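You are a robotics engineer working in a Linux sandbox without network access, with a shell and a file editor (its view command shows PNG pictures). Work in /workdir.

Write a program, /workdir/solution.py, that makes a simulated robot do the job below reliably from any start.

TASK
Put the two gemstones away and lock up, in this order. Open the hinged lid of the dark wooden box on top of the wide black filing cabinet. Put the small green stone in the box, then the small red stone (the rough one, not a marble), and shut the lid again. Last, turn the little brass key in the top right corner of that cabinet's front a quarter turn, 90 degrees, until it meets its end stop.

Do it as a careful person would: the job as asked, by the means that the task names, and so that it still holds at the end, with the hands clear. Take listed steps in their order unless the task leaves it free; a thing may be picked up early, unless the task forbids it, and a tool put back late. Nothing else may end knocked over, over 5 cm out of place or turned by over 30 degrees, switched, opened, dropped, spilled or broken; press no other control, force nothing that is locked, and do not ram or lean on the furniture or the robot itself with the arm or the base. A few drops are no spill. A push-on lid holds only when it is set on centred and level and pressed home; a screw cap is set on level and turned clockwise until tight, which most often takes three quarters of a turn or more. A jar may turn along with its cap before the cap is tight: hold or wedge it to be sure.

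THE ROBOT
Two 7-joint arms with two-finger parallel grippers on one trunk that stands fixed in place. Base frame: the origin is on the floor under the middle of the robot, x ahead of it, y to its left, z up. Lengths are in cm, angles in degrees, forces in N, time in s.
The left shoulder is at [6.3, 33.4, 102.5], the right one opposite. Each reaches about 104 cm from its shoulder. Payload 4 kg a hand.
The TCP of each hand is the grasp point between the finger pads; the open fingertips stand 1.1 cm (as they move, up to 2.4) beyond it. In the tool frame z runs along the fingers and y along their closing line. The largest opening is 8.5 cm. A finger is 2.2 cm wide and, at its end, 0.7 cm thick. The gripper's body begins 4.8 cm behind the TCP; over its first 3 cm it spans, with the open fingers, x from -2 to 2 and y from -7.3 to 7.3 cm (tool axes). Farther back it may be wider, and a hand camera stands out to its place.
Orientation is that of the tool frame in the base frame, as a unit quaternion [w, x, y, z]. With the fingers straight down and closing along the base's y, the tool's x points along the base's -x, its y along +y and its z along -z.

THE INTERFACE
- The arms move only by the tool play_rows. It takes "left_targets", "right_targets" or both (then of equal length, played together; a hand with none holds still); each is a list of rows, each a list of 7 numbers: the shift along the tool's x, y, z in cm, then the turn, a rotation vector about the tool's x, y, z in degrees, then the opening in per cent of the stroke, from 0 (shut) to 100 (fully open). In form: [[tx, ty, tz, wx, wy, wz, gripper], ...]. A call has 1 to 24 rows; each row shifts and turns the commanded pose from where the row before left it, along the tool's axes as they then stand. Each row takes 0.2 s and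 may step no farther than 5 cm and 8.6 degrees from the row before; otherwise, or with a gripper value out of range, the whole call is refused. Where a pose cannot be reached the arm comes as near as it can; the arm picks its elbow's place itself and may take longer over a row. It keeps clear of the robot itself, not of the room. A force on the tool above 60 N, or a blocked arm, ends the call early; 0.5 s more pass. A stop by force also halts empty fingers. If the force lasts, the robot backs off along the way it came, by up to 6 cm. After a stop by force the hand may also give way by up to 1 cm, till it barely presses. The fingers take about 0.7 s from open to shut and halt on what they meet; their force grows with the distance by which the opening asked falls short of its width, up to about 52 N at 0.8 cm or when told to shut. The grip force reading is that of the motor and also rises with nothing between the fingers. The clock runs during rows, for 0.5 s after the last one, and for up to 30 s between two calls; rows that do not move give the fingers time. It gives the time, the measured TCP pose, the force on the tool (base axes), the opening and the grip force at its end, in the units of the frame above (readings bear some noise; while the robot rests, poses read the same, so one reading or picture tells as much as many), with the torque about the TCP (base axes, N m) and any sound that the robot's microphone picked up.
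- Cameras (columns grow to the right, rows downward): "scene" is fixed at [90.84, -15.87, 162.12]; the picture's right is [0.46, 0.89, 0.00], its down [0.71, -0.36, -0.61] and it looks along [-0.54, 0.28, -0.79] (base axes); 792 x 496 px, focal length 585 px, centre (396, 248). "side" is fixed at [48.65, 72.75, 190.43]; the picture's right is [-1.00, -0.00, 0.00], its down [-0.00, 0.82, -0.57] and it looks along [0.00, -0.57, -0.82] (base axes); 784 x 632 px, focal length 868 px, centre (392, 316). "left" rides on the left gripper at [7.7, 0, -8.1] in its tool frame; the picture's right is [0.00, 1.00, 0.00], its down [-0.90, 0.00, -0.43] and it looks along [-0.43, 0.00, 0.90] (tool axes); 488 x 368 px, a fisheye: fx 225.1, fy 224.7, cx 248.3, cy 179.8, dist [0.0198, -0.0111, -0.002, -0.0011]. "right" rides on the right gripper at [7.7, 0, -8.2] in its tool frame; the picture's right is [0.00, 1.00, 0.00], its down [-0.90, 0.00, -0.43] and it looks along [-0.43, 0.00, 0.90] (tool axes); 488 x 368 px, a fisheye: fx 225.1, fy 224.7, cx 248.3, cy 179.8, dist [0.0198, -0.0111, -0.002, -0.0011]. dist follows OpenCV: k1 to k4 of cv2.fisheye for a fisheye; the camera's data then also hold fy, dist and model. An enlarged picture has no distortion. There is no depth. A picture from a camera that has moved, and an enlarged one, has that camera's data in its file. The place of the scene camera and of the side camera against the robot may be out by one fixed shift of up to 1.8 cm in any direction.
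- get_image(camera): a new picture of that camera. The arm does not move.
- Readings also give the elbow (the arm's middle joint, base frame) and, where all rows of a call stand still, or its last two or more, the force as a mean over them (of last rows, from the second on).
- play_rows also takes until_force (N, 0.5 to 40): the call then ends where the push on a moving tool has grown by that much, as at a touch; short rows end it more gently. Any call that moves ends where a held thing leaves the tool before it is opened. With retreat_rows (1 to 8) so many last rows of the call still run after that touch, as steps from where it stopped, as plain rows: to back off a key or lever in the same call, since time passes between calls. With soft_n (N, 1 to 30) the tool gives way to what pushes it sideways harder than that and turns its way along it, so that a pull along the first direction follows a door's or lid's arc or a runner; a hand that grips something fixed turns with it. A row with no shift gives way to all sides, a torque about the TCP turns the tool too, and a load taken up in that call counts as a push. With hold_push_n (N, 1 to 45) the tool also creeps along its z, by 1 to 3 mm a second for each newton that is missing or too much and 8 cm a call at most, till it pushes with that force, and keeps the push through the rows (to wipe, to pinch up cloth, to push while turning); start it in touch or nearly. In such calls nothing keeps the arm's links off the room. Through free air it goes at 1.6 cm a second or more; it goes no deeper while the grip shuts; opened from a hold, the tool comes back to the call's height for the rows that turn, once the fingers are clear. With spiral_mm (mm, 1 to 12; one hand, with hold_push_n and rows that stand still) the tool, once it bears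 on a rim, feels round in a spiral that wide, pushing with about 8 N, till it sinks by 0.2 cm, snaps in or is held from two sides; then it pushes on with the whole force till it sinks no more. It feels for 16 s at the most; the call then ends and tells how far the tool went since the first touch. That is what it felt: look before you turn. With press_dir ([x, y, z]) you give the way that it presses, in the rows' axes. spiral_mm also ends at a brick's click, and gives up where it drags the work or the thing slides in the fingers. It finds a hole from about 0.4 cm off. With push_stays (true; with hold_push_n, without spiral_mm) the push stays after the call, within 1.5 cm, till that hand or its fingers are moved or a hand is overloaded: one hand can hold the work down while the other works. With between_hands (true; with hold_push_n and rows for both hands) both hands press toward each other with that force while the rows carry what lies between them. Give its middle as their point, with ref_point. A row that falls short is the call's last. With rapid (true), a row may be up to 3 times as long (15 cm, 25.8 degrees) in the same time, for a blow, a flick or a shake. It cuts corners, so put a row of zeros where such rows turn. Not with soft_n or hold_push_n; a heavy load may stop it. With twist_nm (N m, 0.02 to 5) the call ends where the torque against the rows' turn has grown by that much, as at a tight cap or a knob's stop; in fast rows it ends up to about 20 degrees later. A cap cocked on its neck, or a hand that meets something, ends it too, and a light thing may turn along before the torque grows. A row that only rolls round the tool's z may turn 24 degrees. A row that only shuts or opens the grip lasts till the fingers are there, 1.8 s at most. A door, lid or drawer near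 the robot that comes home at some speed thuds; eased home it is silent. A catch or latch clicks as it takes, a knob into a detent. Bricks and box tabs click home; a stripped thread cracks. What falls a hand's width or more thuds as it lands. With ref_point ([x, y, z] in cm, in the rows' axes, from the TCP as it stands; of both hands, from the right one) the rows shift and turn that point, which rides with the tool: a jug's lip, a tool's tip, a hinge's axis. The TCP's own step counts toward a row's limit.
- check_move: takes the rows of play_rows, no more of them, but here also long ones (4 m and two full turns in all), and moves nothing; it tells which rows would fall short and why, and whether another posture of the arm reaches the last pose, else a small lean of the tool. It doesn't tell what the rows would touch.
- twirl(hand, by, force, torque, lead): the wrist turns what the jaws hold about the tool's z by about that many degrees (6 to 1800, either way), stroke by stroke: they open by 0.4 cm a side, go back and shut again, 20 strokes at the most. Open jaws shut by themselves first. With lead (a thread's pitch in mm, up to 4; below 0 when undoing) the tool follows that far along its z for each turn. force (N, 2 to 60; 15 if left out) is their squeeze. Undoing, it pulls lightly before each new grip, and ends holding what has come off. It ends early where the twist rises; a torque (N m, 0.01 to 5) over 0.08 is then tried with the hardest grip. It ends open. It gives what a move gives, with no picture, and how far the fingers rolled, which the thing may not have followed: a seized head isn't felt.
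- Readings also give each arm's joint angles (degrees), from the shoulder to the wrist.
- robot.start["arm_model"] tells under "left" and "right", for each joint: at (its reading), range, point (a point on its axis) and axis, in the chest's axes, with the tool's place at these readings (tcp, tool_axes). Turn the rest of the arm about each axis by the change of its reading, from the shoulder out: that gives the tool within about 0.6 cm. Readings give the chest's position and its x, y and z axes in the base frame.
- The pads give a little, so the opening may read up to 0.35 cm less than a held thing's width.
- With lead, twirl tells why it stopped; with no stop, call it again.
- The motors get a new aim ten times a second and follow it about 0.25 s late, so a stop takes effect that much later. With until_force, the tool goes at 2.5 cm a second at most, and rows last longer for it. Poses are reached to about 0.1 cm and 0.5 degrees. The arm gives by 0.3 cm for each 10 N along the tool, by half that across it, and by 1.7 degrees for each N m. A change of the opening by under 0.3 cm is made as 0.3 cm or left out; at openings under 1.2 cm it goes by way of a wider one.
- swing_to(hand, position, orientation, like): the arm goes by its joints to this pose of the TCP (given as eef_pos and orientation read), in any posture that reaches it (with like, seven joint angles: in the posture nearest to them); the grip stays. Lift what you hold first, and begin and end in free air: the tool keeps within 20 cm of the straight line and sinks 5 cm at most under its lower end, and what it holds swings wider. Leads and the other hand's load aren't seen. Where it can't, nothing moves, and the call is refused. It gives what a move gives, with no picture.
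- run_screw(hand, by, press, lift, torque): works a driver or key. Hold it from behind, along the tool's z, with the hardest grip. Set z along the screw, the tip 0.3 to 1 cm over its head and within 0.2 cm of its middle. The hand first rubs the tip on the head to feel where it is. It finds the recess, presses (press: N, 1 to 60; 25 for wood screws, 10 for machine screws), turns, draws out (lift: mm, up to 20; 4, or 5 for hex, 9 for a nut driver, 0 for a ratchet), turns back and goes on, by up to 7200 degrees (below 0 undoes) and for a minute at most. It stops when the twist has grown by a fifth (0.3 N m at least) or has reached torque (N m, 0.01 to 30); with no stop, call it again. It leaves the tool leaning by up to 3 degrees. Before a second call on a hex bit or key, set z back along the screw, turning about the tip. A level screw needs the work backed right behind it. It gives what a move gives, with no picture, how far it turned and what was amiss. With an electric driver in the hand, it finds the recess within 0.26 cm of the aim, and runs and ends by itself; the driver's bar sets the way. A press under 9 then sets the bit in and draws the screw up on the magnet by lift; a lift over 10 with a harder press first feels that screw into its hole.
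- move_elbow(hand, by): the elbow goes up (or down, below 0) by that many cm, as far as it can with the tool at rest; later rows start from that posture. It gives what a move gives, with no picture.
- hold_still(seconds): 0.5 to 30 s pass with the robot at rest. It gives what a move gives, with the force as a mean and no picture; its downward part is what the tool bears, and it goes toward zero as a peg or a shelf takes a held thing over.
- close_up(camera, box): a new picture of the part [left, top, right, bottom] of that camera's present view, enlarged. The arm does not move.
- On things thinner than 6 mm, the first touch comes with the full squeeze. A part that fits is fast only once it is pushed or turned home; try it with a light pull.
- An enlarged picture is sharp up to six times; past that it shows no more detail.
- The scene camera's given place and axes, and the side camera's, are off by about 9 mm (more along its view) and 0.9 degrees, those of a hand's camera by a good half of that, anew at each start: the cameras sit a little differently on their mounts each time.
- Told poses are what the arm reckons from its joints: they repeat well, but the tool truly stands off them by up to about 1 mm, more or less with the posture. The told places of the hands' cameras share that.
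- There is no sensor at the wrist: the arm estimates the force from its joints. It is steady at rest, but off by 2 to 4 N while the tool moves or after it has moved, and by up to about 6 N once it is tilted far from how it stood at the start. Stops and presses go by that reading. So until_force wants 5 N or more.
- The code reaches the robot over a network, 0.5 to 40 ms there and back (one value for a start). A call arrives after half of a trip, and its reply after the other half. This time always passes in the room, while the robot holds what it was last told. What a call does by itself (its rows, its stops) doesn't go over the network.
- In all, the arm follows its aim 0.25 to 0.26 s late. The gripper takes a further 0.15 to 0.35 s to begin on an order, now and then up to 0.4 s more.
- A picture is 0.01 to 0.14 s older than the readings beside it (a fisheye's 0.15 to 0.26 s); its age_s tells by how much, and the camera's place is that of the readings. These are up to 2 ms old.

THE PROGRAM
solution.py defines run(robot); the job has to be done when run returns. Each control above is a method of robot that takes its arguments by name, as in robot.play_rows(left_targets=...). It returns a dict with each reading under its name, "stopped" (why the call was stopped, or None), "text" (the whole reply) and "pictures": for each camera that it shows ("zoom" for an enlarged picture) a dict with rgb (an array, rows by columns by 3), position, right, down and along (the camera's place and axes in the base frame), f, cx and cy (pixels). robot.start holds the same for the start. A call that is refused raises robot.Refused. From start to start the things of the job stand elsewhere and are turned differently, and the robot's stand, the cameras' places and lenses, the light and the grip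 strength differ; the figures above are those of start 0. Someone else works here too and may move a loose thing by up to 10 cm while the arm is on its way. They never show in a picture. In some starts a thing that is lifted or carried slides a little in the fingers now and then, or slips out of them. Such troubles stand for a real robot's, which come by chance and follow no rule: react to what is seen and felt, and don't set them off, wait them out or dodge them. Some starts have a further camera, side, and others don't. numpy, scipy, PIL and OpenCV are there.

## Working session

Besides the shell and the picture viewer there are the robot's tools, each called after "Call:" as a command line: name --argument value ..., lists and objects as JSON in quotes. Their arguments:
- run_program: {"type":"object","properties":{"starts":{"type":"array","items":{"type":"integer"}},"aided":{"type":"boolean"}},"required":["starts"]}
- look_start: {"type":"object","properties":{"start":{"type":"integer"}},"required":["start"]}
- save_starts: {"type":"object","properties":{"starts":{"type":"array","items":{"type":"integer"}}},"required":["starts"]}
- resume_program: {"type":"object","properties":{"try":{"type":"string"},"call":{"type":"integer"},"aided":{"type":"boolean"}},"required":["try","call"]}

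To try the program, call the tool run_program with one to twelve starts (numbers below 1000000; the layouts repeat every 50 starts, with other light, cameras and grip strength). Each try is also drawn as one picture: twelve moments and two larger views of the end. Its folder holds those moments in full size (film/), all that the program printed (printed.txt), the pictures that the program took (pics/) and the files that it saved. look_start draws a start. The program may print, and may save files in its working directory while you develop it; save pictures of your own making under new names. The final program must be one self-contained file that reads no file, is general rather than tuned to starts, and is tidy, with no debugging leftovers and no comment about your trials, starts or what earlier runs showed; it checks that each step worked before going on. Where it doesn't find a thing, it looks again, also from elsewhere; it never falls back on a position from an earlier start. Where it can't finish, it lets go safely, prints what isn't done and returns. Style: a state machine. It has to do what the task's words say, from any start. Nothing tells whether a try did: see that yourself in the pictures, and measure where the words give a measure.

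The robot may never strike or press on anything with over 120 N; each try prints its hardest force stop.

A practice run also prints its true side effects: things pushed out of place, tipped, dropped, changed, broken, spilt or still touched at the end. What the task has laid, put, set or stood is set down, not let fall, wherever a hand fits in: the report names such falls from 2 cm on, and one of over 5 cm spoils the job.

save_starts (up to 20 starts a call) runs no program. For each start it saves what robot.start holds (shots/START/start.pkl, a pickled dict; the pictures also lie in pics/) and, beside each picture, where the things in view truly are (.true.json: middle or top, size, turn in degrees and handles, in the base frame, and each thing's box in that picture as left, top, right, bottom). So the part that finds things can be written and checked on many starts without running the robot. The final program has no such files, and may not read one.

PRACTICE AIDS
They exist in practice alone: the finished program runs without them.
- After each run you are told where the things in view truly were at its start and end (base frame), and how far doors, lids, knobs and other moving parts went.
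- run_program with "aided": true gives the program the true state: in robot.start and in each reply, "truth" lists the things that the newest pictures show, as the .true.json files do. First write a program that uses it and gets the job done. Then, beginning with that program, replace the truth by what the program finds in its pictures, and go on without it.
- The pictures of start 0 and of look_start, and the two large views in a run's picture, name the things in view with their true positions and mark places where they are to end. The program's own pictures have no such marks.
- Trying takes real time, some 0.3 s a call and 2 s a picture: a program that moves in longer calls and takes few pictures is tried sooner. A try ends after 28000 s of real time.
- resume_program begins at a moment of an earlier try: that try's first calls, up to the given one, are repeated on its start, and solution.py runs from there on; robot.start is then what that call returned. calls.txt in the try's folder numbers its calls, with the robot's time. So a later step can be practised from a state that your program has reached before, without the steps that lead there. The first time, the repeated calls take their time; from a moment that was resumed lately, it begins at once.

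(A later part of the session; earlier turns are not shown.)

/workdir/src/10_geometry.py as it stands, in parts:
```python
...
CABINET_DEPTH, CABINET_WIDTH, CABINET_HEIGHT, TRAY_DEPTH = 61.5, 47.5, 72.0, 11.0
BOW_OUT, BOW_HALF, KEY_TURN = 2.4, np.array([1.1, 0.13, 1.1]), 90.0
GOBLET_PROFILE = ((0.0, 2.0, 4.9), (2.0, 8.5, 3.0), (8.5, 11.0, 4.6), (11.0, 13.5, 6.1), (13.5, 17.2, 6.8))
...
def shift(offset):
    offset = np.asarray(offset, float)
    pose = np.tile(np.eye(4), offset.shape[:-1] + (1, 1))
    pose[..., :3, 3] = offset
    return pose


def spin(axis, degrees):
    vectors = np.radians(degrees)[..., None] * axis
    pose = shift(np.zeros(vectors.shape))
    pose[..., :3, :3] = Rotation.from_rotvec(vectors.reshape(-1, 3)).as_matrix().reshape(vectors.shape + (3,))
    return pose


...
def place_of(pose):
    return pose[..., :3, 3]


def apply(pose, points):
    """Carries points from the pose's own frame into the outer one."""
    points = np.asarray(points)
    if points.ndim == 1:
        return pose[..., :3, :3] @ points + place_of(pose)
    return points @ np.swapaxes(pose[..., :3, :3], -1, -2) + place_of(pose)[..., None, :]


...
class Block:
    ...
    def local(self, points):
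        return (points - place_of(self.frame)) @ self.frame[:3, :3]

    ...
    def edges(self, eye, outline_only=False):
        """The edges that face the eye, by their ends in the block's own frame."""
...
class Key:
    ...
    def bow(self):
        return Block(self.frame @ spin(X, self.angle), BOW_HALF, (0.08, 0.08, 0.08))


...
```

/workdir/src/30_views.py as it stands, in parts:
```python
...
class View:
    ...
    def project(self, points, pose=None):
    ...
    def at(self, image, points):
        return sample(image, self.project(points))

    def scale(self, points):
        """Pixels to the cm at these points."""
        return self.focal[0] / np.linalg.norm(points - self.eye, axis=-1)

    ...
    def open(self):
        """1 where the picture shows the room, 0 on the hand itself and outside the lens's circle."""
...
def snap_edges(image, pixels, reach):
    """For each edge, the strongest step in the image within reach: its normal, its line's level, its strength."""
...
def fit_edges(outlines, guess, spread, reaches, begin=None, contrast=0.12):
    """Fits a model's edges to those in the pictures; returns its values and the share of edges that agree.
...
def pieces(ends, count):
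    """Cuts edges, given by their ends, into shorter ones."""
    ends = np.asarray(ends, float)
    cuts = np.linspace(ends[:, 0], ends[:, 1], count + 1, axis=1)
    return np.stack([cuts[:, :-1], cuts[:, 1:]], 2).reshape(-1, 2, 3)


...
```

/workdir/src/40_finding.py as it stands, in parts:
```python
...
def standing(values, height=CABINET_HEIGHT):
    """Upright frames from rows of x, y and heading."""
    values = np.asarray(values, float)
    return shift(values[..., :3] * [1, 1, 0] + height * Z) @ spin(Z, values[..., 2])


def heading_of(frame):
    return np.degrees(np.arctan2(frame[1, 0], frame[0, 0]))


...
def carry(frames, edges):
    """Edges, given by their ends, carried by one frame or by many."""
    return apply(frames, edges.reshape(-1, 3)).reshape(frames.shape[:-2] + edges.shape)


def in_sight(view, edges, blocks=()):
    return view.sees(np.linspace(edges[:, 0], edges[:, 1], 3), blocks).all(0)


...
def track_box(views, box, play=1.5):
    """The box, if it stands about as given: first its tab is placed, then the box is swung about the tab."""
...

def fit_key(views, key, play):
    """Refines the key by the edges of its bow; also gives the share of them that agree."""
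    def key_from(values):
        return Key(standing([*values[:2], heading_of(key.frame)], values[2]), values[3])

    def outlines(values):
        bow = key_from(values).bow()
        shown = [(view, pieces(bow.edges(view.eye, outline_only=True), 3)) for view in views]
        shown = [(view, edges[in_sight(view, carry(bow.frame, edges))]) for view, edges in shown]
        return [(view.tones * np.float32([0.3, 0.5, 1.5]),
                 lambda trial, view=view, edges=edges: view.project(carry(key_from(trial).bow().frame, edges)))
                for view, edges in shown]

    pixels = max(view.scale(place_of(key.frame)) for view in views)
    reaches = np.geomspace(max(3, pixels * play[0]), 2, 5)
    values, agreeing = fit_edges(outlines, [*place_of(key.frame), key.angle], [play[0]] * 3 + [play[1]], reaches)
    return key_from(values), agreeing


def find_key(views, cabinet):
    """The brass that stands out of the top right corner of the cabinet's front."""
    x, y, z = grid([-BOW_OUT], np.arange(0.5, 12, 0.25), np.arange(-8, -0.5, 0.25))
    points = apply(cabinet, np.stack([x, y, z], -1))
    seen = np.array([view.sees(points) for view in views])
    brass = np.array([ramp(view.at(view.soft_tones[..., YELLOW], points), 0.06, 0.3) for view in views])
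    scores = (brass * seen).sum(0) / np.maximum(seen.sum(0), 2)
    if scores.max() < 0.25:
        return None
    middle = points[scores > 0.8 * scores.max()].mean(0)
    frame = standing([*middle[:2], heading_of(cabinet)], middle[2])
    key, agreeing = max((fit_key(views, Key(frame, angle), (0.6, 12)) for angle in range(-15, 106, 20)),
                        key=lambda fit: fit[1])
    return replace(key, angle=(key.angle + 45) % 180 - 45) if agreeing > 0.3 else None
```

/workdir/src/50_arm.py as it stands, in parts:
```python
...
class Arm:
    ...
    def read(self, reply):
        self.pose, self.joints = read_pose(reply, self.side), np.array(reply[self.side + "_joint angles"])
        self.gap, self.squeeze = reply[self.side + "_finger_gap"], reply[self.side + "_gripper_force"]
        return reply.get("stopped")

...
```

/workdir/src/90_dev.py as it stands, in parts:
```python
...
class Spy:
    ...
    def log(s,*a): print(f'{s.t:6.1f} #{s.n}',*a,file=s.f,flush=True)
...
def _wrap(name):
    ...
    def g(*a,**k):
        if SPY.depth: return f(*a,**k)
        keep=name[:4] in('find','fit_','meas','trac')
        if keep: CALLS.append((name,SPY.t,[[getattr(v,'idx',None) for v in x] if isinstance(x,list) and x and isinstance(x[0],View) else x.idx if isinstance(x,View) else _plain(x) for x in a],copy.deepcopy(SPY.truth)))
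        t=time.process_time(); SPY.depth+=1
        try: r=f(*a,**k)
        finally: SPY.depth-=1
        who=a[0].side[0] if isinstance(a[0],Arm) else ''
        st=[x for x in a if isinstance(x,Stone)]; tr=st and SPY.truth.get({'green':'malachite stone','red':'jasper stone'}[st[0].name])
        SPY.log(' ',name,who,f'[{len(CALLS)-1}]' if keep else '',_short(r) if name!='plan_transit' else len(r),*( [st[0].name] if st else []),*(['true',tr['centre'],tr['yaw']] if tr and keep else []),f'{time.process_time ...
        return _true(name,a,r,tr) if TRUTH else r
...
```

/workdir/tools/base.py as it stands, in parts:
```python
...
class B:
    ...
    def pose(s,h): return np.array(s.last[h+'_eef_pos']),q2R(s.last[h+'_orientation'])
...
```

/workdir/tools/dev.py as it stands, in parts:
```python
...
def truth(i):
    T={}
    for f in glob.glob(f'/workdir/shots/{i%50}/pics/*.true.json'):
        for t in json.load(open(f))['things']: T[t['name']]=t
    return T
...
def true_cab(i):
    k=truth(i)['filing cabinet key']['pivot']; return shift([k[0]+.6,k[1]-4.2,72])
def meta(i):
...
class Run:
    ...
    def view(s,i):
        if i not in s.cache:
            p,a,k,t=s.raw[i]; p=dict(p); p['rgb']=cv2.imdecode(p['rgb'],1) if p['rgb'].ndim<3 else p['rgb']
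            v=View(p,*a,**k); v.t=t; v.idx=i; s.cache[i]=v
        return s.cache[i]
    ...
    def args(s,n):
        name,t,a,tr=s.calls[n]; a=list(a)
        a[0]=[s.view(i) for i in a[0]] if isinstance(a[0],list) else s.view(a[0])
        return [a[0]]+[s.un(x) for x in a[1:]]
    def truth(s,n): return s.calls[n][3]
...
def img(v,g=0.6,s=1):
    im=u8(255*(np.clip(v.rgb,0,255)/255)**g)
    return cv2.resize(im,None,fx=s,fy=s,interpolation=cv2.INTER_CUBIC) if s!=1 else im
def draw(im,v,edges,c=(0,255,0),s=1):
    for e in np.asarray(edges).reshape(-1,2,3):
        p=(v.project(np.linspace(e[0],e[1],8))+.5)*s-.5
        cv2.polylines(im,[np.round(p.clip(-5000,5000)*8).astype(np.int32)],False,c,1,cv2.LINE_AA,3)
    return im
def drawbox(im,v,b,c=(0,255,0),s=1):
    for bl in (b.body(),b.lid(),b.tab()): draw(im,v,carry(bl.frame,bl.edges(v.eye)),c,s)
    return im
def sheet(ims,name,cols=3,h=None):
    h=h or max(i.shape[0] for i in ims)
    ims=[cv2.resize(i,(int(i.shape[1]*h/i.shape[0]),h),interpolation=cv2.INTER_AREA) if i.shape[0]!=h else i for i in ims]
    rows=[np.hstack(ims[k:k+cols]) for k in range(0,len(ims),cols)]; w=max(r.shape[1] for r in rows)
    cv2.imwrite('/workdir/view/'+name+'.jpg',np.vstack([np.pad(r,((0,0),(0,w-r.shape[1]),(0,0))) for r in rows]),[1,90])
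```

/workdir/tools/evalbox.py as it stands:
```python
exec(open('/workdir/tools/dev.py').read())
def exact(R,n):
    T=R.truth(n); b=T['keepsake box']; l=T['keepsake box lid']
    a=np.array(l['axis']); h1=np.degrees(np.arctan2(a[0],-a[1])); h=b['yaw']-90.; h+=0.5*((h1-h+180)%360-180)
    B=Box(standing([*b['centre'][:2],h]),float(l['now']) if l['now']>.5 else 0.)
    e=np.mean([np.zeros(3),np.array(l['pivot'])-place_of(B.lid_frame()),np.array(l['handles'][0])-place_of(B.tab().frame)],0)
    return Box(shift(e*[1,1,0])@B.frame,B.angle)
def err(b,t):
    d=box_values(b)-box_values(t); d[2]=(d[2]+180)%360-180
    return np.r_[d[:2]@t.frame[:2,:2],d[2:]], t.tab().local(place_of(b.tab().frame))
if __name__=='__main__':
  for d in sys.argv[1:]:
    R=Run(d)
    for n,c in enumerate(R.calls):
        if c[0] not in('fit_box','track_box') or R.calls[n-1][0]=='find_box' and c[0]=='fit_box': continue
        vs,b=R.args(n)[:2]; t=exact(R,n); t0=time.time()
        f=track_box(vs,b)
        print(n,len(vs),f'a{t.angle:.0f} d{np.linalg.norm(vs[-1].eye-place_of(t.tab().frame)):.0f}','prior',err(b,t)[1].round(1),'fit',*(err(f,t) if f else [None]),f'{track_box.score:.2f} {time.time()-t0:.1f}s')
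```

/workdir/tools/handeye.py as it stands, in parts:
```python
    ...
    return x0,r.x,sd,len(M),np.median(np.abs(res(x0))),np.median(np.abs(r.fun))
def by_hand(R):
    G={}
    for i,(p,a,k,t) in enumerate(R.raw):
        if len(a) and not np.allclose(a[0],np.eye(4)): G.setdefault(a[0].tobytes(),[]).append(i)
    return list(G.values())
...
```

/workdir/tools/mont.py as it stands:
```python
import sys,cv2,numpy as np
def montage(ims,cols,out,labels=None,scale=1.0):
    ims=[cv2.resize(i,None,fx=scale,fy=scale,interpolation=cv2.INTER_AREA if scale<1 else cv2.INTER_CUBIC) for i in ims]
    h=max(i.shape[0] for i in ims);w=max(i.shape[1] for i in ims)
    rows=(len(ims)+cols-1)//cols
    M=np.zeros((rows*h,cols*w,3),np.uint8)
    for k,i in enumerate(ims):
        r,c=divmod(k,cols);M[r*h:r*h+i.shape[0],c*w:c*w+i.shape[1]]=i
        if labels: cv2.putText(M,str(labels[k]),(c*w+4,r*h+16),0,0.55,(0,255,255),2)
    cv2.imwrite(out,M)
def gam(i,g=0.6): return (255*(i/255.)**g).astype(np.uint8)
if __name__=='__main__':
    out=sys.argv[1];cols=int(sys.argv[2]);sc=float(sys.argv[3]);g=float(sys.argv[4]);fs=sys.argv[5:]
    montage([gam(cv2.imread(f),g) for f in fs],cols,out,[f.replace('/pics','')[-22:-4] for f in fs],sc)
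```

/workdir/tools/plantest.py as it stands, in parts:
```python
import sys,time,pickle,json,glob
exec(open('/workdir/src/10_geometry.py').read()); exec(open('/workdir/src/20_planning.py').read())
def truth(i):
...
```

```bash
cd /workdir; sed -n '/FETCH_STONE/,/RECOVER/p' runs/010_start6/log.txt | head -22 | cut -c1-170; echo; awk '/FETCH_STONE/{n++} n>=2' runs/010_start2/log.txt | grep -v -e swing -e transit | head -30 | cut -c1-150
```

```text
  75.0 #49 FETCH_STONE
  75.0 #49   plan_pick r  Plan c1.1 gap5.5 ((180.0), (-20)) q[ 42.  40.  -8.  96.  36.  36. 104.] green 0.7s 
  75.0 #49   plan_stow r  Plan c0.4 gap3.3 0.0159200353067735 q[ 33.  50.  13.  60. -18.  54.  18.] green 0.7s 
  75.0 #49   plan_transit r  3 0.8s 
  80.0 #50   .swing r [43. -3. 97.] dq 0 
  82.8 #51   .swing r [41. -7. 97.] dq 0 
  85.0 #52   .swing r [49.  3. 83.] dq 1 
  86.4 #53   .rows r 1 g65 F [0.3, -0.8, -1.3] T [0.12, -0.09, 0.15] gap 5.53 0.0 
  87.4 #55   measure_stone  [12] ([52.32  3.26 72.92], 83.49) green true [52.4, 3.1, 72.9] 118.0 0.0s 
  87.4 #55   plan_pick r  Plan c1.1 gap5.5 ((183.4884229373527), (-20)) q[ 41.  39. -10.  98.  38.  35. 106.] green 0.6s 
  89.5 #56   .rows r 4 g65 F [-0.6, -0.4, -0.2] T [0.13, -0.12, 0.08] gap 5.53 0.1 
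  91.7 #57   .rows r 8 g65 F [0.6, 0.0, -0.8] T [-0.03, 0.03, 0.13] gap 5.53 0.1 
  92.7 #59   measure_stone  [13] ([52.6   3.22 72.92], 87.39) green true [52.4, 3.1, 72.9] 118.0 0.0s 
  94.3 #60   .rows r 1 g0 F [-0.2, -0.2, 1.5] T [0.04, -0.18, -0.02] gap 3.12 47.5 
  95.6 #61   .rows r 4 g0 F [1.3, -3.1, -2.1] T [0.5, -0.09, 0.07] gap 0.0 38.9 stopped in row 4 (right hand): the held thing left the tool; the commanded pose is now the
  95.6 #61 TROUBLE the stone is not in the fingers
  95.6 #61 RECOVER
 120.9 #77 FETCH_STONE
 120.9 #77   plan_look r  Plan c5.5 gap0.0 0 q[ 14.  44. -13.  46.  -4.  63.  27.] 0.2s 
 120.9 #77   plan_transit r  1 0.0s 
 125.2 #78   .swing r [ 73.  -2. 107.] dq 0 
 126.2 #80   find_stone  [22] None green true [17.0, -15.8, 0.9] 73.0 0.0s 

 111.3 #74 FETCH_STONE
 111.3 #74   plan_pick r  Plan c1.0 gap5.5 ((180.0), (0)) q[ 21.  70. -26.  27.  24.  85. 148.] red 0.3s 
 111.3 #74   plan_stow r  Plan c0.6 gap3.1 0.07051537411486536 q[ 22.  43. -14.  72.  15.  64.  98.] red 0.7s 
 119.7 #76   .rows r 1 g65 F [-0.7, 0.3, 0.5] T [-0.08, -0.11, -0.01] gap 5.51 0.1 
 120.7 #78   measure_stone  [18] ([69.25 -1.86 72.92], 4.83) red true [69.3, -1.7, 72.9] 0.0 0.0s 
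 120.7 #78   plan_pick r  Plan c0.8 gap5.5 ((184.83410750735115), (0)) q[ 21.  71. -29.  26.  27.  86. 152.] red 0.3s 
 122.2 #79   .rows r 3 g65 F [0.9, 0.9, 1.6] T [-0.14, 0.12, 0.01] gap 5.51 0.1 
 123.9 #80   .rows r 6 g65 F [-0.9, 0.8, 0.3] T [-0.04, -0.21, 0.22] gap 5.51 0.1 
 124.9 #82   measure_stone  [19] None red true [69.3, -1.7, 72.9] 0.0 0.0s 
 126.8 #83   .rows r 6 g65 F [0.1, 0.8, 0.5] T [-0.16, 0.0, 0.03] gap 5.51 0.1 
 126.8 #83 FETCH_STONE
 126.8 #83   plan_look r  Plan c5.3 gap0.0 0 q[ 23.  45. -19.  35.  14.  78.  -1.] 0.3s 
 136.8 #85   .rows r 1 g100 F [-0.8, 0.0, -0.5] T [-0.19, -0.09, 0.03] gap 8.51 0.1 
 137.8 #87   find_stone  [20] [69.13 -1.48 72.92] red true [69.3, -1.7, 72.9] 0.0 0.0s 
 137.8 #87   plan_pick r  Plan c0.9 gap5.5 ((184.83410750735115), (-10)) q[ 17.  60. -32.  55.  36.  64. 138.] red 0.3s 
 137.8 #87   plan_stow r  Plan c0.4 gap3.1 0.013643305813462077 q[ 13.  40. -24.  82.  19.  50.   2.] red 0.8s 
 148.0 #89   .rows r 1 g65 F [-0.5, 0.9, 0.2] T [-0.11, 0.03, 0.04] gap 5.51 0.0 
 149.0 #91   measure_stone  [21] ([70.13 -1.68 72.92], -88.90) red true [69.3, -1.7, 72.9] 0.0 0.0s 
 149.0 #91   plan_pick r  Plan c2.9 gap6.0 ((181.09656093033385), (-10)) q[ 18.  61. -29.  52.  33.  65. 137.] red 0.3s 
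 150.5 #92   .rows r 1 g70 F [-0.4, 0.8, 0.3] T [-0.09, 0.04, 0.05] gap 6.04 0.0 
 152.5 #93   .rows r 4 g70 F [-0.5, 1.4, 0.0] T [-0.19, -0.16, 0.05] gap 6.04 0.0 
 154.4 #94   .rows r 7 g70 F [0.3, -0.4, 0.1] T [-0.01, 0.01, 0.23] gap 6.04 0.0 
 155.5 #96   measure_stone  [22] None red true [69.3, -1.7, 72.9] 0.0 0.0s 
 157.8 #97   .rows r 5 g70 F [-0.8, 0.8, 0.7] T [-0.09, -0.15, -0.05] gap 6.04 0.1 
 157.8 #97 FETCH_STONE
 157.8 #97   plan_look r  Plan c5.3 gap0.0 0 q[ 23.  45. -19.  35.  14.  78.  -1.] 0.2s 
 166.9 #99   .rows r 1 g100 F [0.0, 0.9, 0.5] T [-0.13, 0.21, 0.05] gap 8.51 0.0 
 167.9 #101   find_stone  [23] [69.38 -1.48 72.92] red true [69.3, -1.7, 72.9] 0.0 0.0s 
 167.9 #101   plan_pick r  Plan c2.8 gap6.0 ((191.09656093033385), (-10)) q[ 15.  63. -37.  50.  40.  67. 146.] red 0.3s 
 167.9 #101   plan_stow r  Plan c0.5 gap3.1 0.0005996339583270813 q[ 20.  43. -19.  73.  18.  65.  94.] red 0.7s 
```

```bash
cd /workdir; cat > /tmp/a.py <<'EOF'
exec(open('/workdir/tools/dev.py').read())
ims=[]
for d,n in (('010_start6',13),('010_start2',19),('010_start2',21)):
    R=Run(d); v,sc,st=R.args(n); t=R.truth(n)[{'green':'malachite stone','red':'jasper stone'}[st.name]]
    im=img(v); b=Block(shift(t['centre'])@spin(Z,float(t['yaw'])),np.array(t['size'])/2); draw(im,v,carry(b.frame,b.edges(v.eye))); ims.append(im)
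    print(v.cast, v.at(v.tones,apply(b.frame,np.array([[0,0,.9],[1,0,.8],[-1,0,.8],[0,3,-.9]]))))
R=Run('010_start8')
for n,k in ((27,0),(29,0),(29,1)):
    vs,cab=R.args(n); key=find_key(vs,cab); v=vs[k]; print(v.eye-place_of(key.frame))
    for a in (87,98): print(a,fit_key(vs,replace(key,angle=a),(.3,12))[0].angle,fit_key(vs,replace(key,angle=a),(.3,.01))[1])
    bl=key.bow(); c=v.project(place_of(bl.frame)); h=int(v.scale(place_of(bl.frame))*2.5); s=240/h
    im=img(v,s=s); draw(im,v,carry(bl.frame,bl.edges(v.eye)),s=s); c=(c*s).astype(int)
    ims.append(np.pad(im,((244,244),(244,244),(0,0)))[c[1]:c[1]+488,c[0]:c[0]+488])
sheet(ims,'a')
EOF
python3 /tmp/a.py
```

```text
[ 0.08  0.01 -0.11] [[ 2.38 -0.8   0.1 ]
 [ 2.29 -0.93  0.13]
 [ 1.46 -0.1  -0.08]
 [ 1.8  -0.05 -0.05]]
[ 0.12 -0.02 -0.13] [[ 1.21 -0.06 -0.06]
 [ 1.21 -0.06  0.02]
 [ 1.28 -0.03 -0.08]
 [ 1.2  -0.07  0.02]]
[ 0.12 -0.02 -0.13] [[ 2.24  0.45  0.06]
 [ 2.22  0.52  0.08]
 [ 2.1  -0.04 -0.04]
 [ 2.05 -0.03 -0.03]]
[ -4.14 -15.98  10.56]
87 61.160458249591585 0.27972060441970825
98 107.10470701095703 0.27470624446868896
[ -3.29 -14.23  12.56]
87 86.76965030743351 0.6681593060493469
98 86.7709181608849 0.4546287953853607
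[-14.76  -3.58  11.12]
87 86.76965030743351 0.6681593060493469
98 86.7709181608849 0.4546287953853607
```

View /workdir/view/a.jpg

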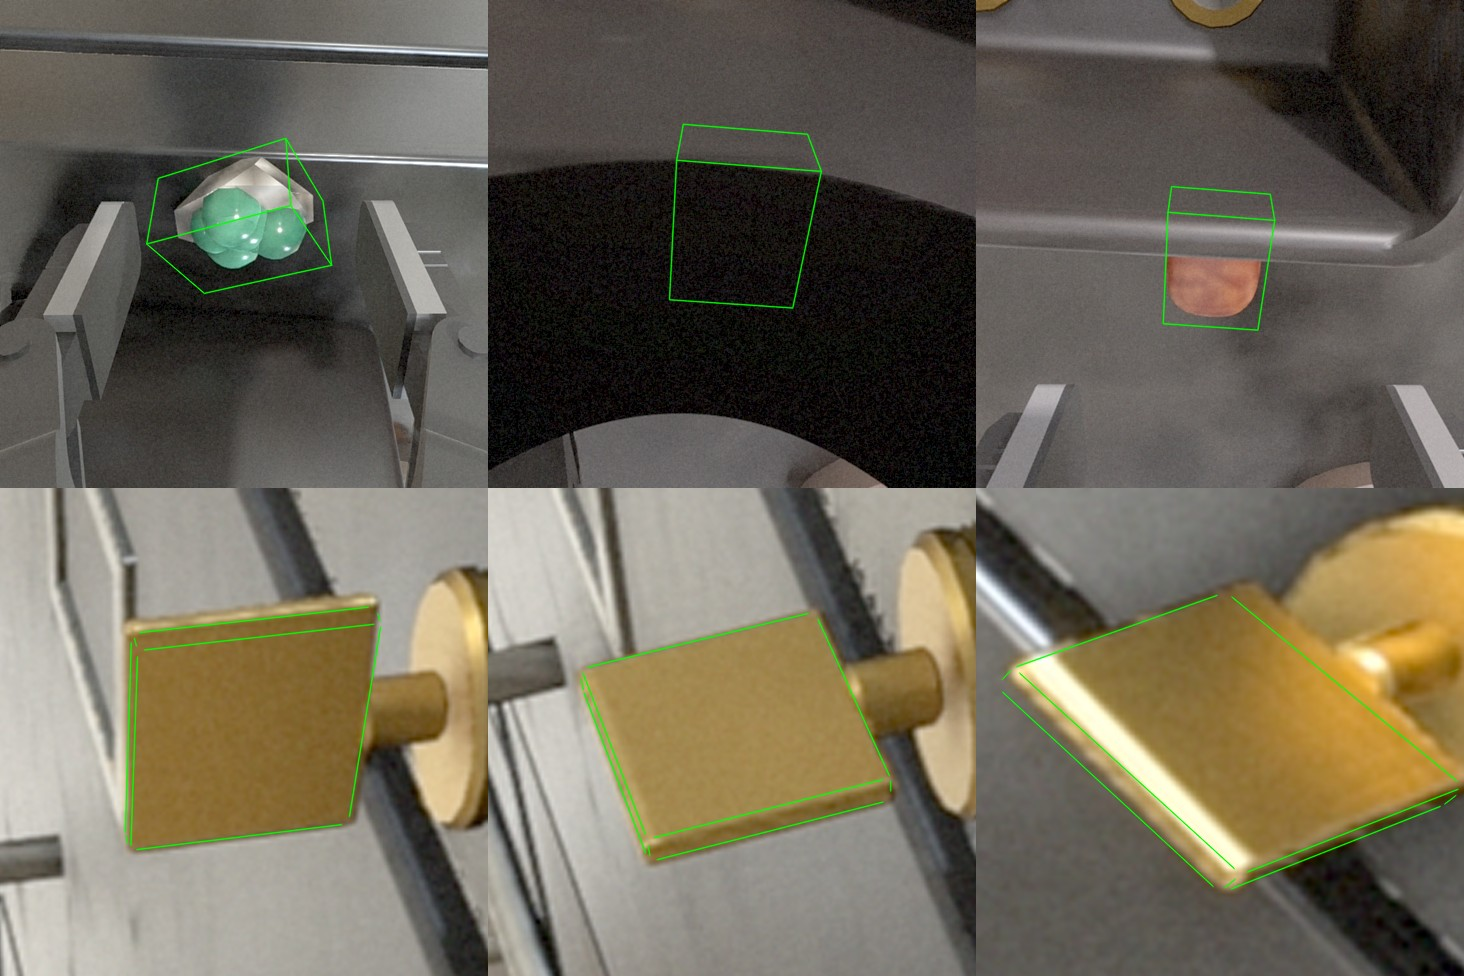

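```bash
cd /workdir; cat > /tmp/a.py <<'EOF'
exec(open('/workdir/tools/dev.py').read())
ims=[]
for d,n in (('010_start8',28),('010_start1',29),('010_start4',28)):
    R=Run(d); vs,key,play=R.args(n); key=fit_key(vs,key,play)[0]
    for v in vs[1:]:
        bl=key.bow(); c=v.project(place_of(bl.frame)); h=int(v.scale(place_of(bl.frame))*2.2); s=200/h
        im=img(v,s=s,g=.8); 
        for a,col in ((key.angle,(0,255,0)),(-3,(255,0,255))):
            bl=replace(key,angle=a).bow(); draw(im,v,carry(bl.frame,bl.edges(v.eye,True)),col,s=s)
        c=(c*s).astype(int); print(d,key.angle,v.eye-place_of(key.frame))
        ims.append(np.pad(im,((200,200),(200,200),(0,0)))[c[1]:c[1]+400,c[0]:c[0]+400])
sheet(ims[::2]+ims[1::2],'a')
EOF
python3 /tmp/a.py
```

```text
010_start8 7.798369966984294 [-13.61  -3.44  12.79]
010_start8 7.798369966984294 [-5.49 -3.37 18.06]
010_start1 7.768513632609923 [-14.83  -3.22  13.57]
010_start1 7.768513632609923 [ 7.62 -2.09 17.01]
010_start4 -3.5252079241427317 [-14.59   5.13  12.  ]
010_start4 -3.5252079241427317 [-4.71  0.91 17.57]
```

View /workdir/view/a.jpg

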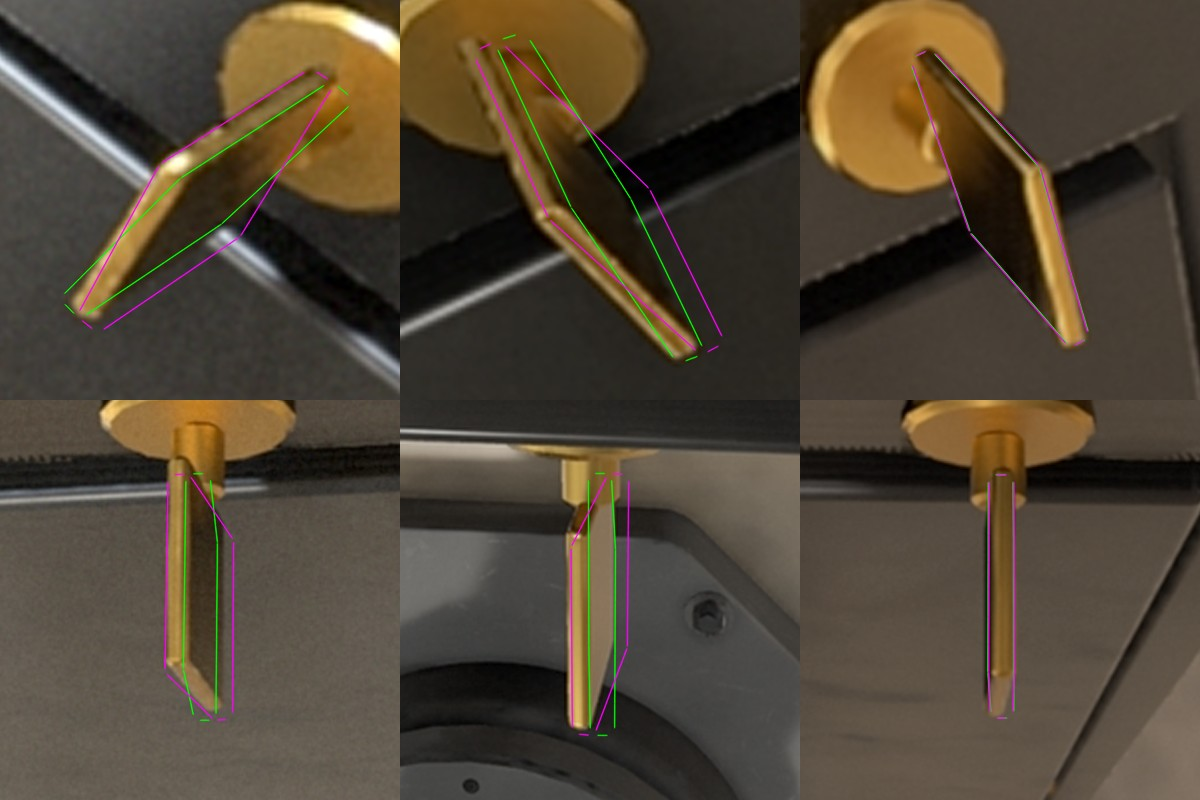

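```bash
cd /workdir; cat > tools/keydims.py <<'EOF'
exec(open('/workdir/tools/dev.py').read())
data=[]
for d in ['009_start0']+[f'010_start{i}' for i in (1,3,4,5,7,8)]:
    R=Run(d); seen=set()
    for n,c in enumerate(R.calls):
        if c[0] in('fit_key','find_key'):
            k=R.truth(n)['filing cabinet key']; ids=[i for i in c[2][0] if i not in seen]; seen|=set(ids)
            if len(seen)<=6: data+=[(R.view(i),np.array(k['handles'][0]),float(k['now'])) for i in ids]
print(len(data))
for outline in (True,False):
  out=[]
  for v,mid,ang in data: v.img=v.tones*np.float32([.6,.5,1.5])
  def blk(val,mid,ang,i): return Block(shift(mid+[val[3],0,0]+val[5+2*i]*v_r[i]+val[6+2*i]*v_d[i])@spin(X,ang+val[4]),val[:3],(.05,.05,.05))
  v_r=[v.pose[:3,0] for v,_,_ in data]; v_d=[v.pose[:3,1] for v,_,_ in data]
  val=np.r_[1.1,.11,1.1,.1,0,np.zeros(2*len(data))]
  for reach in (.15,.1,.06,.05):
    marks=[]
    for i,(v,mid,ang) in enumerate(data):
        b=blk(val,mid,ang,i); e=pieces(b.edges(v.eye,outline),2); e=e[np.linalg.norm(e[:,0]-e[:,1],axis=1)>.3]
        px=v.project(carry(b.frame,e)); marks.append((e/b.half,*snap_edges(v.img,px,max(2,reach*v.scale(mid)))))
    def res(x):
        r=[]
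        for i,((v,mid,ang),(e,nn,lv,st)) in enumerate(zip(data,marks)):
            b=blk(x,mid,ang,i); r.append(np.tanh(st/.15)**2*((nn*v.project(carry(b.frame,e*b.half)).mean(1)).sum(-1)-lv))
        return np.concatenate(r+[x[5:]/.15])
    val=least_squares(res,val,loss='cauchy',f_scale=.7,max_nfev=8).x
  print(outline,val[:5].round(3),val[5:].std())
EOF
time python3 tools/keydims.py
```

```text
36
True [ 1.11  0.11  1.06  0.14 -0.82] 0.06191869258482336
False [ 1.12  0.1   1.07  0.16 -0.3 ] 0.06451944605901604
real	0m9.114s
user	0m12.415s
sys	0m0.315s
```

```bash
cd /workdir; python3 - <<'EOF'
p='/workdir/src/10_geometry.py'; s=open(p).read()
s=s.replace("2.4, np.array([1.1, 0.13, 1.1]), 90.0","2.45, np.array([1.11, 0.1, 1.08]), 90.0").replace("BOW_HALF, (0.08, 0.08, 0.08)","BOW_HALF, (0.05, 0.05, 0.05)")
open(p,'w').write(s)
p='/workdir/src/40_finding.py'; s=open(p).read()
old=s[s.index("def fit_key"):s.index("def find_key")]
new='''def fit_key(views, key, play):
    """Refines the key by the edges of its bow; also gives the share of them that agree."""
    def key_from(values):
        return Key(standing([*values[:2], heading_of(key.frame)], values[2]), values[3])

    def pixels(view, edges, values):
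        return view.project(carry(key_from(values).bow().frame, edges))

    def outlines(values):
        bow, found = key_from(values).bow(), []
        for view, image in zip(views, images):
            edges = pieces([ends for ends in bow.edges(view.eye) if np.ptp(ends[:, 1]) < 0.01], 3)
            found.append((image, functools.partial(pixels, view, edges[in_sight(view, carry(bow.frame, edges))])))
        return found

    images = [view.tones * np.float32([0.6, 0.5, 1.5]) for view in views]
    reaches = np.geomspace(max(3, play * max(view.scale(place_of(key.frame)) for view in views)), 1.5, 4)
    values, agreeing = fit_edges(outlines, [*place_of(key.frame), key.angle], [0.4, 0.4, 0.4, 10], reaches)
    return key_from(values), agreeing


def track_key(views, key):
    """The key, from several guesses at its angle."""
    fits = [fit_key(views, replace(key, angle=key.angle + turn), play) for turn in (-8, 0, 8) for play in (0.12, 0.3)]
    return max(fits, key=lambda fit: fit[1])[0]


'''
s=s.replace(old,new)
old=s[s.index("    key, agreeing = max((fit_key(views, Key("):]
new='''    fits = [fit_key(views, Key(frame, angle), 0.5) for angle in range(0, 91, 18)]
    key, agreeing = max(fits, key=lambda fit: fit[1])
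    return track_key(views, key) if agreeing > 0.25 else None
'''
s=s.replace(old,new); open(p,'w').write(s)
EOF
cat > tools/evalkey.py <<'EOF'
exec(open('/workdir/tools/dev.py').read())
for d in sys.argv[1:]:
    R=Run(d); out=[]; key=None
    for n,c in enumerate(R.calls):
        if c[0] not in('find_key','fit_key','track_key'): continue
        k=R.truth(n)['filing cabinet key']; a=R.args(n)
        key=find_key(*a) if c[0]=='find_key' else track_key(a[0],key)
        out.append(f"{c[0][:3]} {(place_of(key.frame)-k['handles'][0]-[.15,0,0]).round(2)} {key.angle-k['now']:.1f}" if key else 'None')
        if len(out)==5: break
    print(d,' | '.join(out))
EOF
time python3 tools/evalkey.py 010_start{1,3,4,5,7,8}
```

```text
010_start1 fin [-0.    0.04  0.01] 1.4 | fit [-0.    0.04  0.  ] -2.2 | fin [-0.07  0.04  0.04] 0.0 | fin [-0.08  0.01  0.05] -0.0 | fit [0.02 0.02 0.01] -0.9
010_start3 fin [0.05 0.03 0.15] 1.5 | fit [0.05 0.02 0.15] 0.6 | fin [ 0.07  0.23 -0.01] -0.0
010_start4 fin [-0.09  0.01  0.08] -2.0 | fit [-0.09  0.03  0.08] -1.4 | fin [-0.09  0.13 -0.  ] 3.1
010_start5 fin [-0.08  0.   -0.03] 0.3 | fit [-0.08 -0.02 -0.02] 0.4 | fin [-0.06 -0.08  0.03] -0.9 | fin [-0.09 -0.06  0.03] -0.9 | fit [-0.08 -0.06  0.02] -1.2
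010_start7 fin [ 0.06 -0.01  0.09] 0.8 | fit [ 0.06 -0.02  0.09] 0.9 | fin [ 0.04 -0.02  0.12] 10.7 | fin [0.07 0.01 0.03] -0.1 | fit [0.07 0.01 0.01] -0.7
010_start8 fin [ 0.   -0.02 -0.  ] 2.0 | fit [ 0.01  0.08 -0.07] 1.0 | fin [-0.02 -0.02  0.09] 6.4 | fin [ 0.03  0.02 -0.12] 3.3 | fit [-0.02  0.01 -0.07] -0.8
real	0m18.250s
user	0m17.811s
sys	0m0.129s
```

```bash
cd /workdir; for i in 1 3 4 5 7; do echo == $i; sed -n '/TURN_KEY/,/CHECK_KEY/p' runs/010_start$i/log.txt | grep rows | grep -A2 "22 g0" | head -3 | cut -c14-125; done; echo; sed -n '/OPEN_LID/,/FETCH/p' runs/010_start5/log.txt | grep -v -e swing -e transit -e plan_look -e find_[gds] -e g100 | cut -c1-215 | head -34
```

```text
== 1
 .rows r 22 g0 F [-1.3, 4.0, 2.1] T [-0.46, 0.04, 0.23] gap 0.24 48.2 
 .rows r 24 g0 F [-4.1, 0.7, 3.7] T [-0.89, 0.19, -0.34] gap 0.24 48.2 stopped in row 6 (right hand): the torque
 .rows r 1 g29 F [-2.3, -0.7, 2.0] T [-0.26, 0.01, -0.23] gap 2.48 0.1 
== 3
 .rows r 22 g0 F [-0.6, 2.1, 1.7] T [-0.14, -0.49, -0.21] gap 0.23 47.5 
 .rows r 24 g0 F [-3.5, 1.6, 2.0] T [-0.44, -0.4, -0.52] gap 0.23 48.1 stopped in row 15 (right hand): the torqu
 .rows r 1 g29 F [-4.0, 1.6, 1.9] T [-0.24, -0.38, -0.49] gap 2.47 0.0 
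== 4
 .rows r 22 g0 F [-0.2, 4.3, 0.1] T [-0.54, -0.33, 0.22] gap 0.24 45.3 
 .rows r 24 g0 F [0.3, 1.0, 1.0] T [-0.39, -0.04, 0.74] gap 0.24 45.5 stopped in row 22 (right hand): the torque
 .rows r 1 g29 F [1.3, 0.6, -0.2] T [-0.21, -0.14, 0.4] gap 2.48 0.0 
== 5
 .rows r 22 g0 F [3.0, 7.1, 1.7] T [-0.25, 0.21, 0.18] gap 0.24 46.2 
 .rows r 24 g0 F [-2.6, 0.5, 4.2] T [-0.49, 0.2, -0.24] gap 0.24 45.6 stopped in row 4 (right hand): the torque 
 .rows r 1 g29 F [-2.5, 0.0, 1.7] T [-0.06, 0.28, -0.19] gap 2.48 0.1 
== 7
 .rows r 22 g0 F [0.0, -1.7, 3.7] T [-1.11, 0.01, -0.01] gap 0.24 41.2 
 .rows r 24 g0 F [0.1, -3.4, 3.1] T [-1.39, 0.03, -0.3] gap 0.59 45.4 
 .rows r 1 g29 F [-4.2, -1.7, 1.0] T [-0.74, 0.17, -0.68] gap 2.49 0.0 

  40.6 #26 OPEN_LID
  40.6 #26   plan_lid r  Plan c9.5 gap4.2 (Pinch(roll=0.0, lean=-26, pitches=((-29.0), (12.0)), pivot=(15.07, 0.0, 0.53), bite=(0.3, 0.3)), 97) q[ 15.  62.   4.  36. -23.  48.  71.] 2.3s 
  40.6 #26   plan_lid l  None 1.0s 
  51.1 #28   .rows r 1 g49 F [1.5, -2.6, 0.8] T [0.33, 0.39, 0.39] gap 4.2 0.1 
  52.2 #31   track_box  [7] Box true[ 90.7 -10.4  81.7   0. ] err[-0.1  0.1  0.5  0. ] tab[0.08 0.13 0.  ] 0.3s score 0.77
  54.5 #32   .rows r 3 g49 F [0.7, -3.1, 0.4] T [0.34, 0.02, 0.18] gap 4.2 0.1 
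  55.5 #35   track_box  [8] Box true[ 90.7 -10.4  81.7   0. ] err[-0.1  0.1  0.4  0. ] tab[0.07 0.12 0.  ] 0.4s score 0.70
  59.2 #37   .rows r 9 g49 F [1.0, -1.9, 1.0] T [0.31, 0.17, 0.36] gap 4.2 0.1 
  60.5 #38   .rows r 1 g32 F [-0.5, -2.1, 1.1] T [0.25, -0.03, 0.32] gap 2.96 19.1 
  65.2 #39   .rows r 24 g32 F [0.2, -2.2, 2.2] T [-0.18, 0.43, 0.27] gap 2.72 0.0 stopped in row 22 (right hand): the held thing left the tool; the commanded pose is now th
  65.2 #39 TROUBLE the lid did not follow (stopped in row 22 (right hand): the held thing left the tool; the commanded pose is now the measured one)
  65.2 #39 RECOVER
  67.4 #41   .rows r 1 g44 F [0.6, -2.4, 2.4] T [-0.18, 0.45, 0.34] gap 3.76 0.1 
  69.1 #42   .rows r 2 g44 F [-0.6, -3.2, 3.2] T [-0.14, 0.48, 0.33] gap 3.76 0.0 
  69.1 #42 SURVEY
  79.7 #50   find_box  [11] Box true[ 90.5 -10.8  87.9  88.2] err[ 11.2  -1.4 100.8 -42.7] tab[-3.76 -8.29 -5.55] 1.2s 
  79.7 #50 INSPECT
  85.9 #54   track_box  [14] Box true[ 90.5 -10.8  87.9  88.2] err[-0.   0.2 -0.2  0.2] tab[ 0.01  0.08 -0.18] 0.6s score 0.86
  85.9 #54 FETCH_STONE
```

```bash
cd /workdir; cat > tools/vis.py <<'EOF'
import sys,re,numpy as np
np.set_printoptions(precision=2,suppress=True,linewidth=200)
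for d in sys.argv[1:]:
    st=''; out=[]
    for l in open(f'/workdir/runs/{d}/log.txt'):
        w=l.split()
        if len(w)==3 and w[2].isupper(): st=w[2][:4].lower()
        if len(w)>2 and w[2] in('track_box','find_box'):
            m=re.search(r'true\[(.*?)\] err\[(.*?)\] tab\[(.*?)\]',l); sc=re.search(r'score (\S+)',l)
            if not m: out.append(f'{w[2][0]}{w[3]}{st} None {sc and sc[1]}'); continue
            t,e,tab=(np.array(x.split(),float) for x in m.groups())
            bad=np.abs(tab).max()>(.8 if w[2][0]=='f' else .3 if st in('open','shut') else .5) or abs(e[2])>2.5 or abs(e[3])>3
            if bad or (st in('open','shut') and len(out)<12): out.append(f"{'!' if bad else ''}{w[2][0]}{w[3]}{st}{t[3]:.0f} {tab}"+(f' {e} {sc and sc[1]}' if bad else ''))
    print(d,' | '.join(re.sub(r'\s+',' ',o).replace('[ ','[').replace('0.','.') for o in out[:12]))
EOF
python3 tools/vis.py 010_start{1,2,3,4,5,6,7,8}
```

```text
010_start1 !t[7]open0 [-.5 -.26 . ] [.5 -.4 .5 . ] .96 | !t[8]open0 [-.46 -.26 . ] [.5 -.3 .5 . ] .81 | t[25]shut95 [.06 -.13 .06] | t[26]shut95 [.06 -.11 .04]
010_start2 !f[4]surv0 [5.96 -42.72 . ] [45.6 8.1 24.1 . ] None | t[7]open0 [-.18 -.03 . ] | t[8]open0 [-.21 -.05 . ]
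010_start3 t[7]open0 [-.15 -.06 . ] | t[8]open0 [-.1 -.17 . ] | t[27]shut80 [.01 .26 -.01] | t[28]shut80 [-. .18 -.04]
010_start4 t[7]open0 [-.04 -.18 . ] | t[8]open0 [-.04 -.17 . ] | !t[24]shut96 [-.04 -. -.49] [-.4 .1 -.8 -.4] .68 | !t[25]shut96 [-.02 -.2 -.51] [-.3 .1 .7 -.9] .63
010_start5 t[7]open0 [.08 .13 . ] | t[8]open0 [.07 .12 . ] | !f[11]surv88 [-3.76 -8.29 -5.55] [11.2 -1.4 10.8 -42.7] None | !t[30]shut88 [-.03 .14 -.18] [.3 1.3 -2.9 4.4] .72 | !t[31]shut88 [-.27 1.28 -.47] [-1.4 -2.3 .3 -11.1] .60 | !f[46]surv0 [-7.99 -11.16 . ] [3.5 -.4 -89.8 . ] None
010_start6 t[7]open0 [-.02 -.04 . ] | t[8]open0 [-.06 -.03 . ] | !t[32]insp98 [.01 .05 .57] [-.2 -.2 -1.4 1.5] .53 | !f[42]surv98 [-5.77 28.05 -39.58] [29.2 31.5 127.8 -3.9] None
010_start7 t[7]open0 [-.16 -.06 . ] | t[8]open0 [-.13 -.05 . ] | t[25]shut97 [.03 -.01 .15] | t[26]shut97 [.02 .03 .14] | !f[33]surv0 [-22.81 19.2 11.83] [25.1 4.9 -69.8 54.7] None | !f[45]surv0 [-47.97 8.34 14.17] [2.8 4.2 -123.6 96.4] None
010_start8 t[7]open0 [.08 -. . ] | t[8]open0 [.01 .01 . ] | !t[15]insp99 [-.03 -1.28 -.47] [.2 -.9 2.6 -1. ] .61 | !t[20]stow99 [-.02 .06 .59] [-. .1 -. 2.1] .72 | t[24]shut99 [-.03 .18 -.05] | t[25]shut99 [-.02 .18 -.1 ] | !f[32]surv0 [29.21 -1.18 14.28] [39.8 4.2 7.2 91.9] None | !f[38]surv0 [28.15 -.23 14.3 ] [38.4 4.9 72.6 9.1] None | !f[44]surv0 [3.18 42.68 14.09] [8.6 42. -175.8 78.6] None | !f[50]surv0 [19.86 15.26 13.05] [27.3 13.9 18. 64.6] None
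```

```bash
cd /workdir; sed -i "s/print(d,h,len(ids),n,.*/print(d[-6:],h,len(ids),'fing',x0,'diff',x-x0,'sd',sd[:3].max().round(2),f'{e0:.2f} {e1:.2f}','at pads',(apply(np.linalg.inv(mount_pose(x0)),P)-apply(np.linalg.inv(mount_pose(x)),P)).round(2)); pickle.dump(x,open(f'\/workdir\/runs\/{d}\/ba_{h}.pkl','wb'))/; s/^def by_hand/P=np.array([0,3.,12.])\ndef by_hand/" tools/handeye.py; (python3 tools/handeye.py 010_start{1,2,3,4} > /tmp/1.txt &  python3 tools/handeye.py 010_start{5,6,7,8} > /tmp/2.txt; wait); cat /tmp/1.txt /tmp/2.txt
```

```text
start1 r 60 fing [ 0.11  0.   -0.47  0.11  0.16  0.36] diff [ 0.07 -0.04 -0.04 -0.21 -0.16  0.07] sd 0.04 0.42 0.28 at pads [ 0.04  0.01 -0.05]
start2 r 194 fing [-0.23  0.34  0.82  0.1  -0.1   0.07] diff [-0.05 -0.06 -0.28  0.02  0.19 -0.22] sd 0.12 0.43 0.36 at pads [-0.   -0.07 -0.28]
start3 r 34 fing [-0.59  0.03  0.87  0.25  0.04  0.5 ] diff [ 0.04 -0.11  0.08 -0.47 -0.31  0.03] sd 0.07 0.65 0.31 at pads [-0.02 -0.02  0.06]
start4 r 31 fing [ 0.03 -0.69  0.38  0.24  0.04  0.16] diff [ 0.01 -0.   -0.19 -0.31 -0.03  0.1 ] sd 0.03 0.50 0.24 at pads [-0.01  0.06 -0.21]
start5 r 62 fing [ 0.27 -0.13  0.16  0.27  0.12  0.16] diff [-0.08  0.06  0.23  0.24  0.23 -0.2 ] sd 0.04 0.46 0.29 at pads [-0.02  0.02  0.24]
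start6 r 46 fing [ 0.15 -0.05  0.71  0.24  0.04  0.17] diff [ 0.12  0.02 -0.11 -0.14 -0.39  0.15] sd 0.03 0.48 0.32 at pads [ 0.03  0.04 -0.12]
start7 r 60 fing [ 0.4  -0.3  -0.26  0.21  0.04 -0.06] diff [-0.01 -0.05 -0.14 -0.26 -0.08 -0.14] sd 0.03 0.43 0.28 at pads [-0.02  0.01 -0.16]
start8 r 59 fing [ 0.85 -0.11 -0.54  0.15  0.16  0.14] diff [ 0.1  -0.03 -0.08 -0.14 -0.33  0.11] sd 0.07 0.52 0.34 at pads [ 0.02 -0.   -0.09]
```

```bash
cd /workdir; cat > /tmp/a.py <<'EOF'
exec(open('/workdir/tools/evalbox.py').read().replace("__name__=='__main__'","False"))
ims=[]
for d,n in (('010_start1',8),('010_start4',25),('010_start5',31)):
    R=Run(d); vs,b=R.args(n); f=track_box(vs,b); t=exact(R,n)
    for v in (vs[0],vs[2]):
        im=img(v,s=1); drawbox(im,v,t); drawbox(im,v,f,(255,0,255)); ims.append(im); print(t.tab().local(v.eye))
sheet(ims[::2]+ims[1::2],'a')
EOF
python3 /tmp/a.py
```

```text
[21.46  4.9   4.97]
[16.93  2.89  0.08]
[ 13.08  -0.   -16.71]
[  6.4    0.03 -14.28]
[-1.58  8.07 16.28]
[-6.44  5.9  11.73]
```

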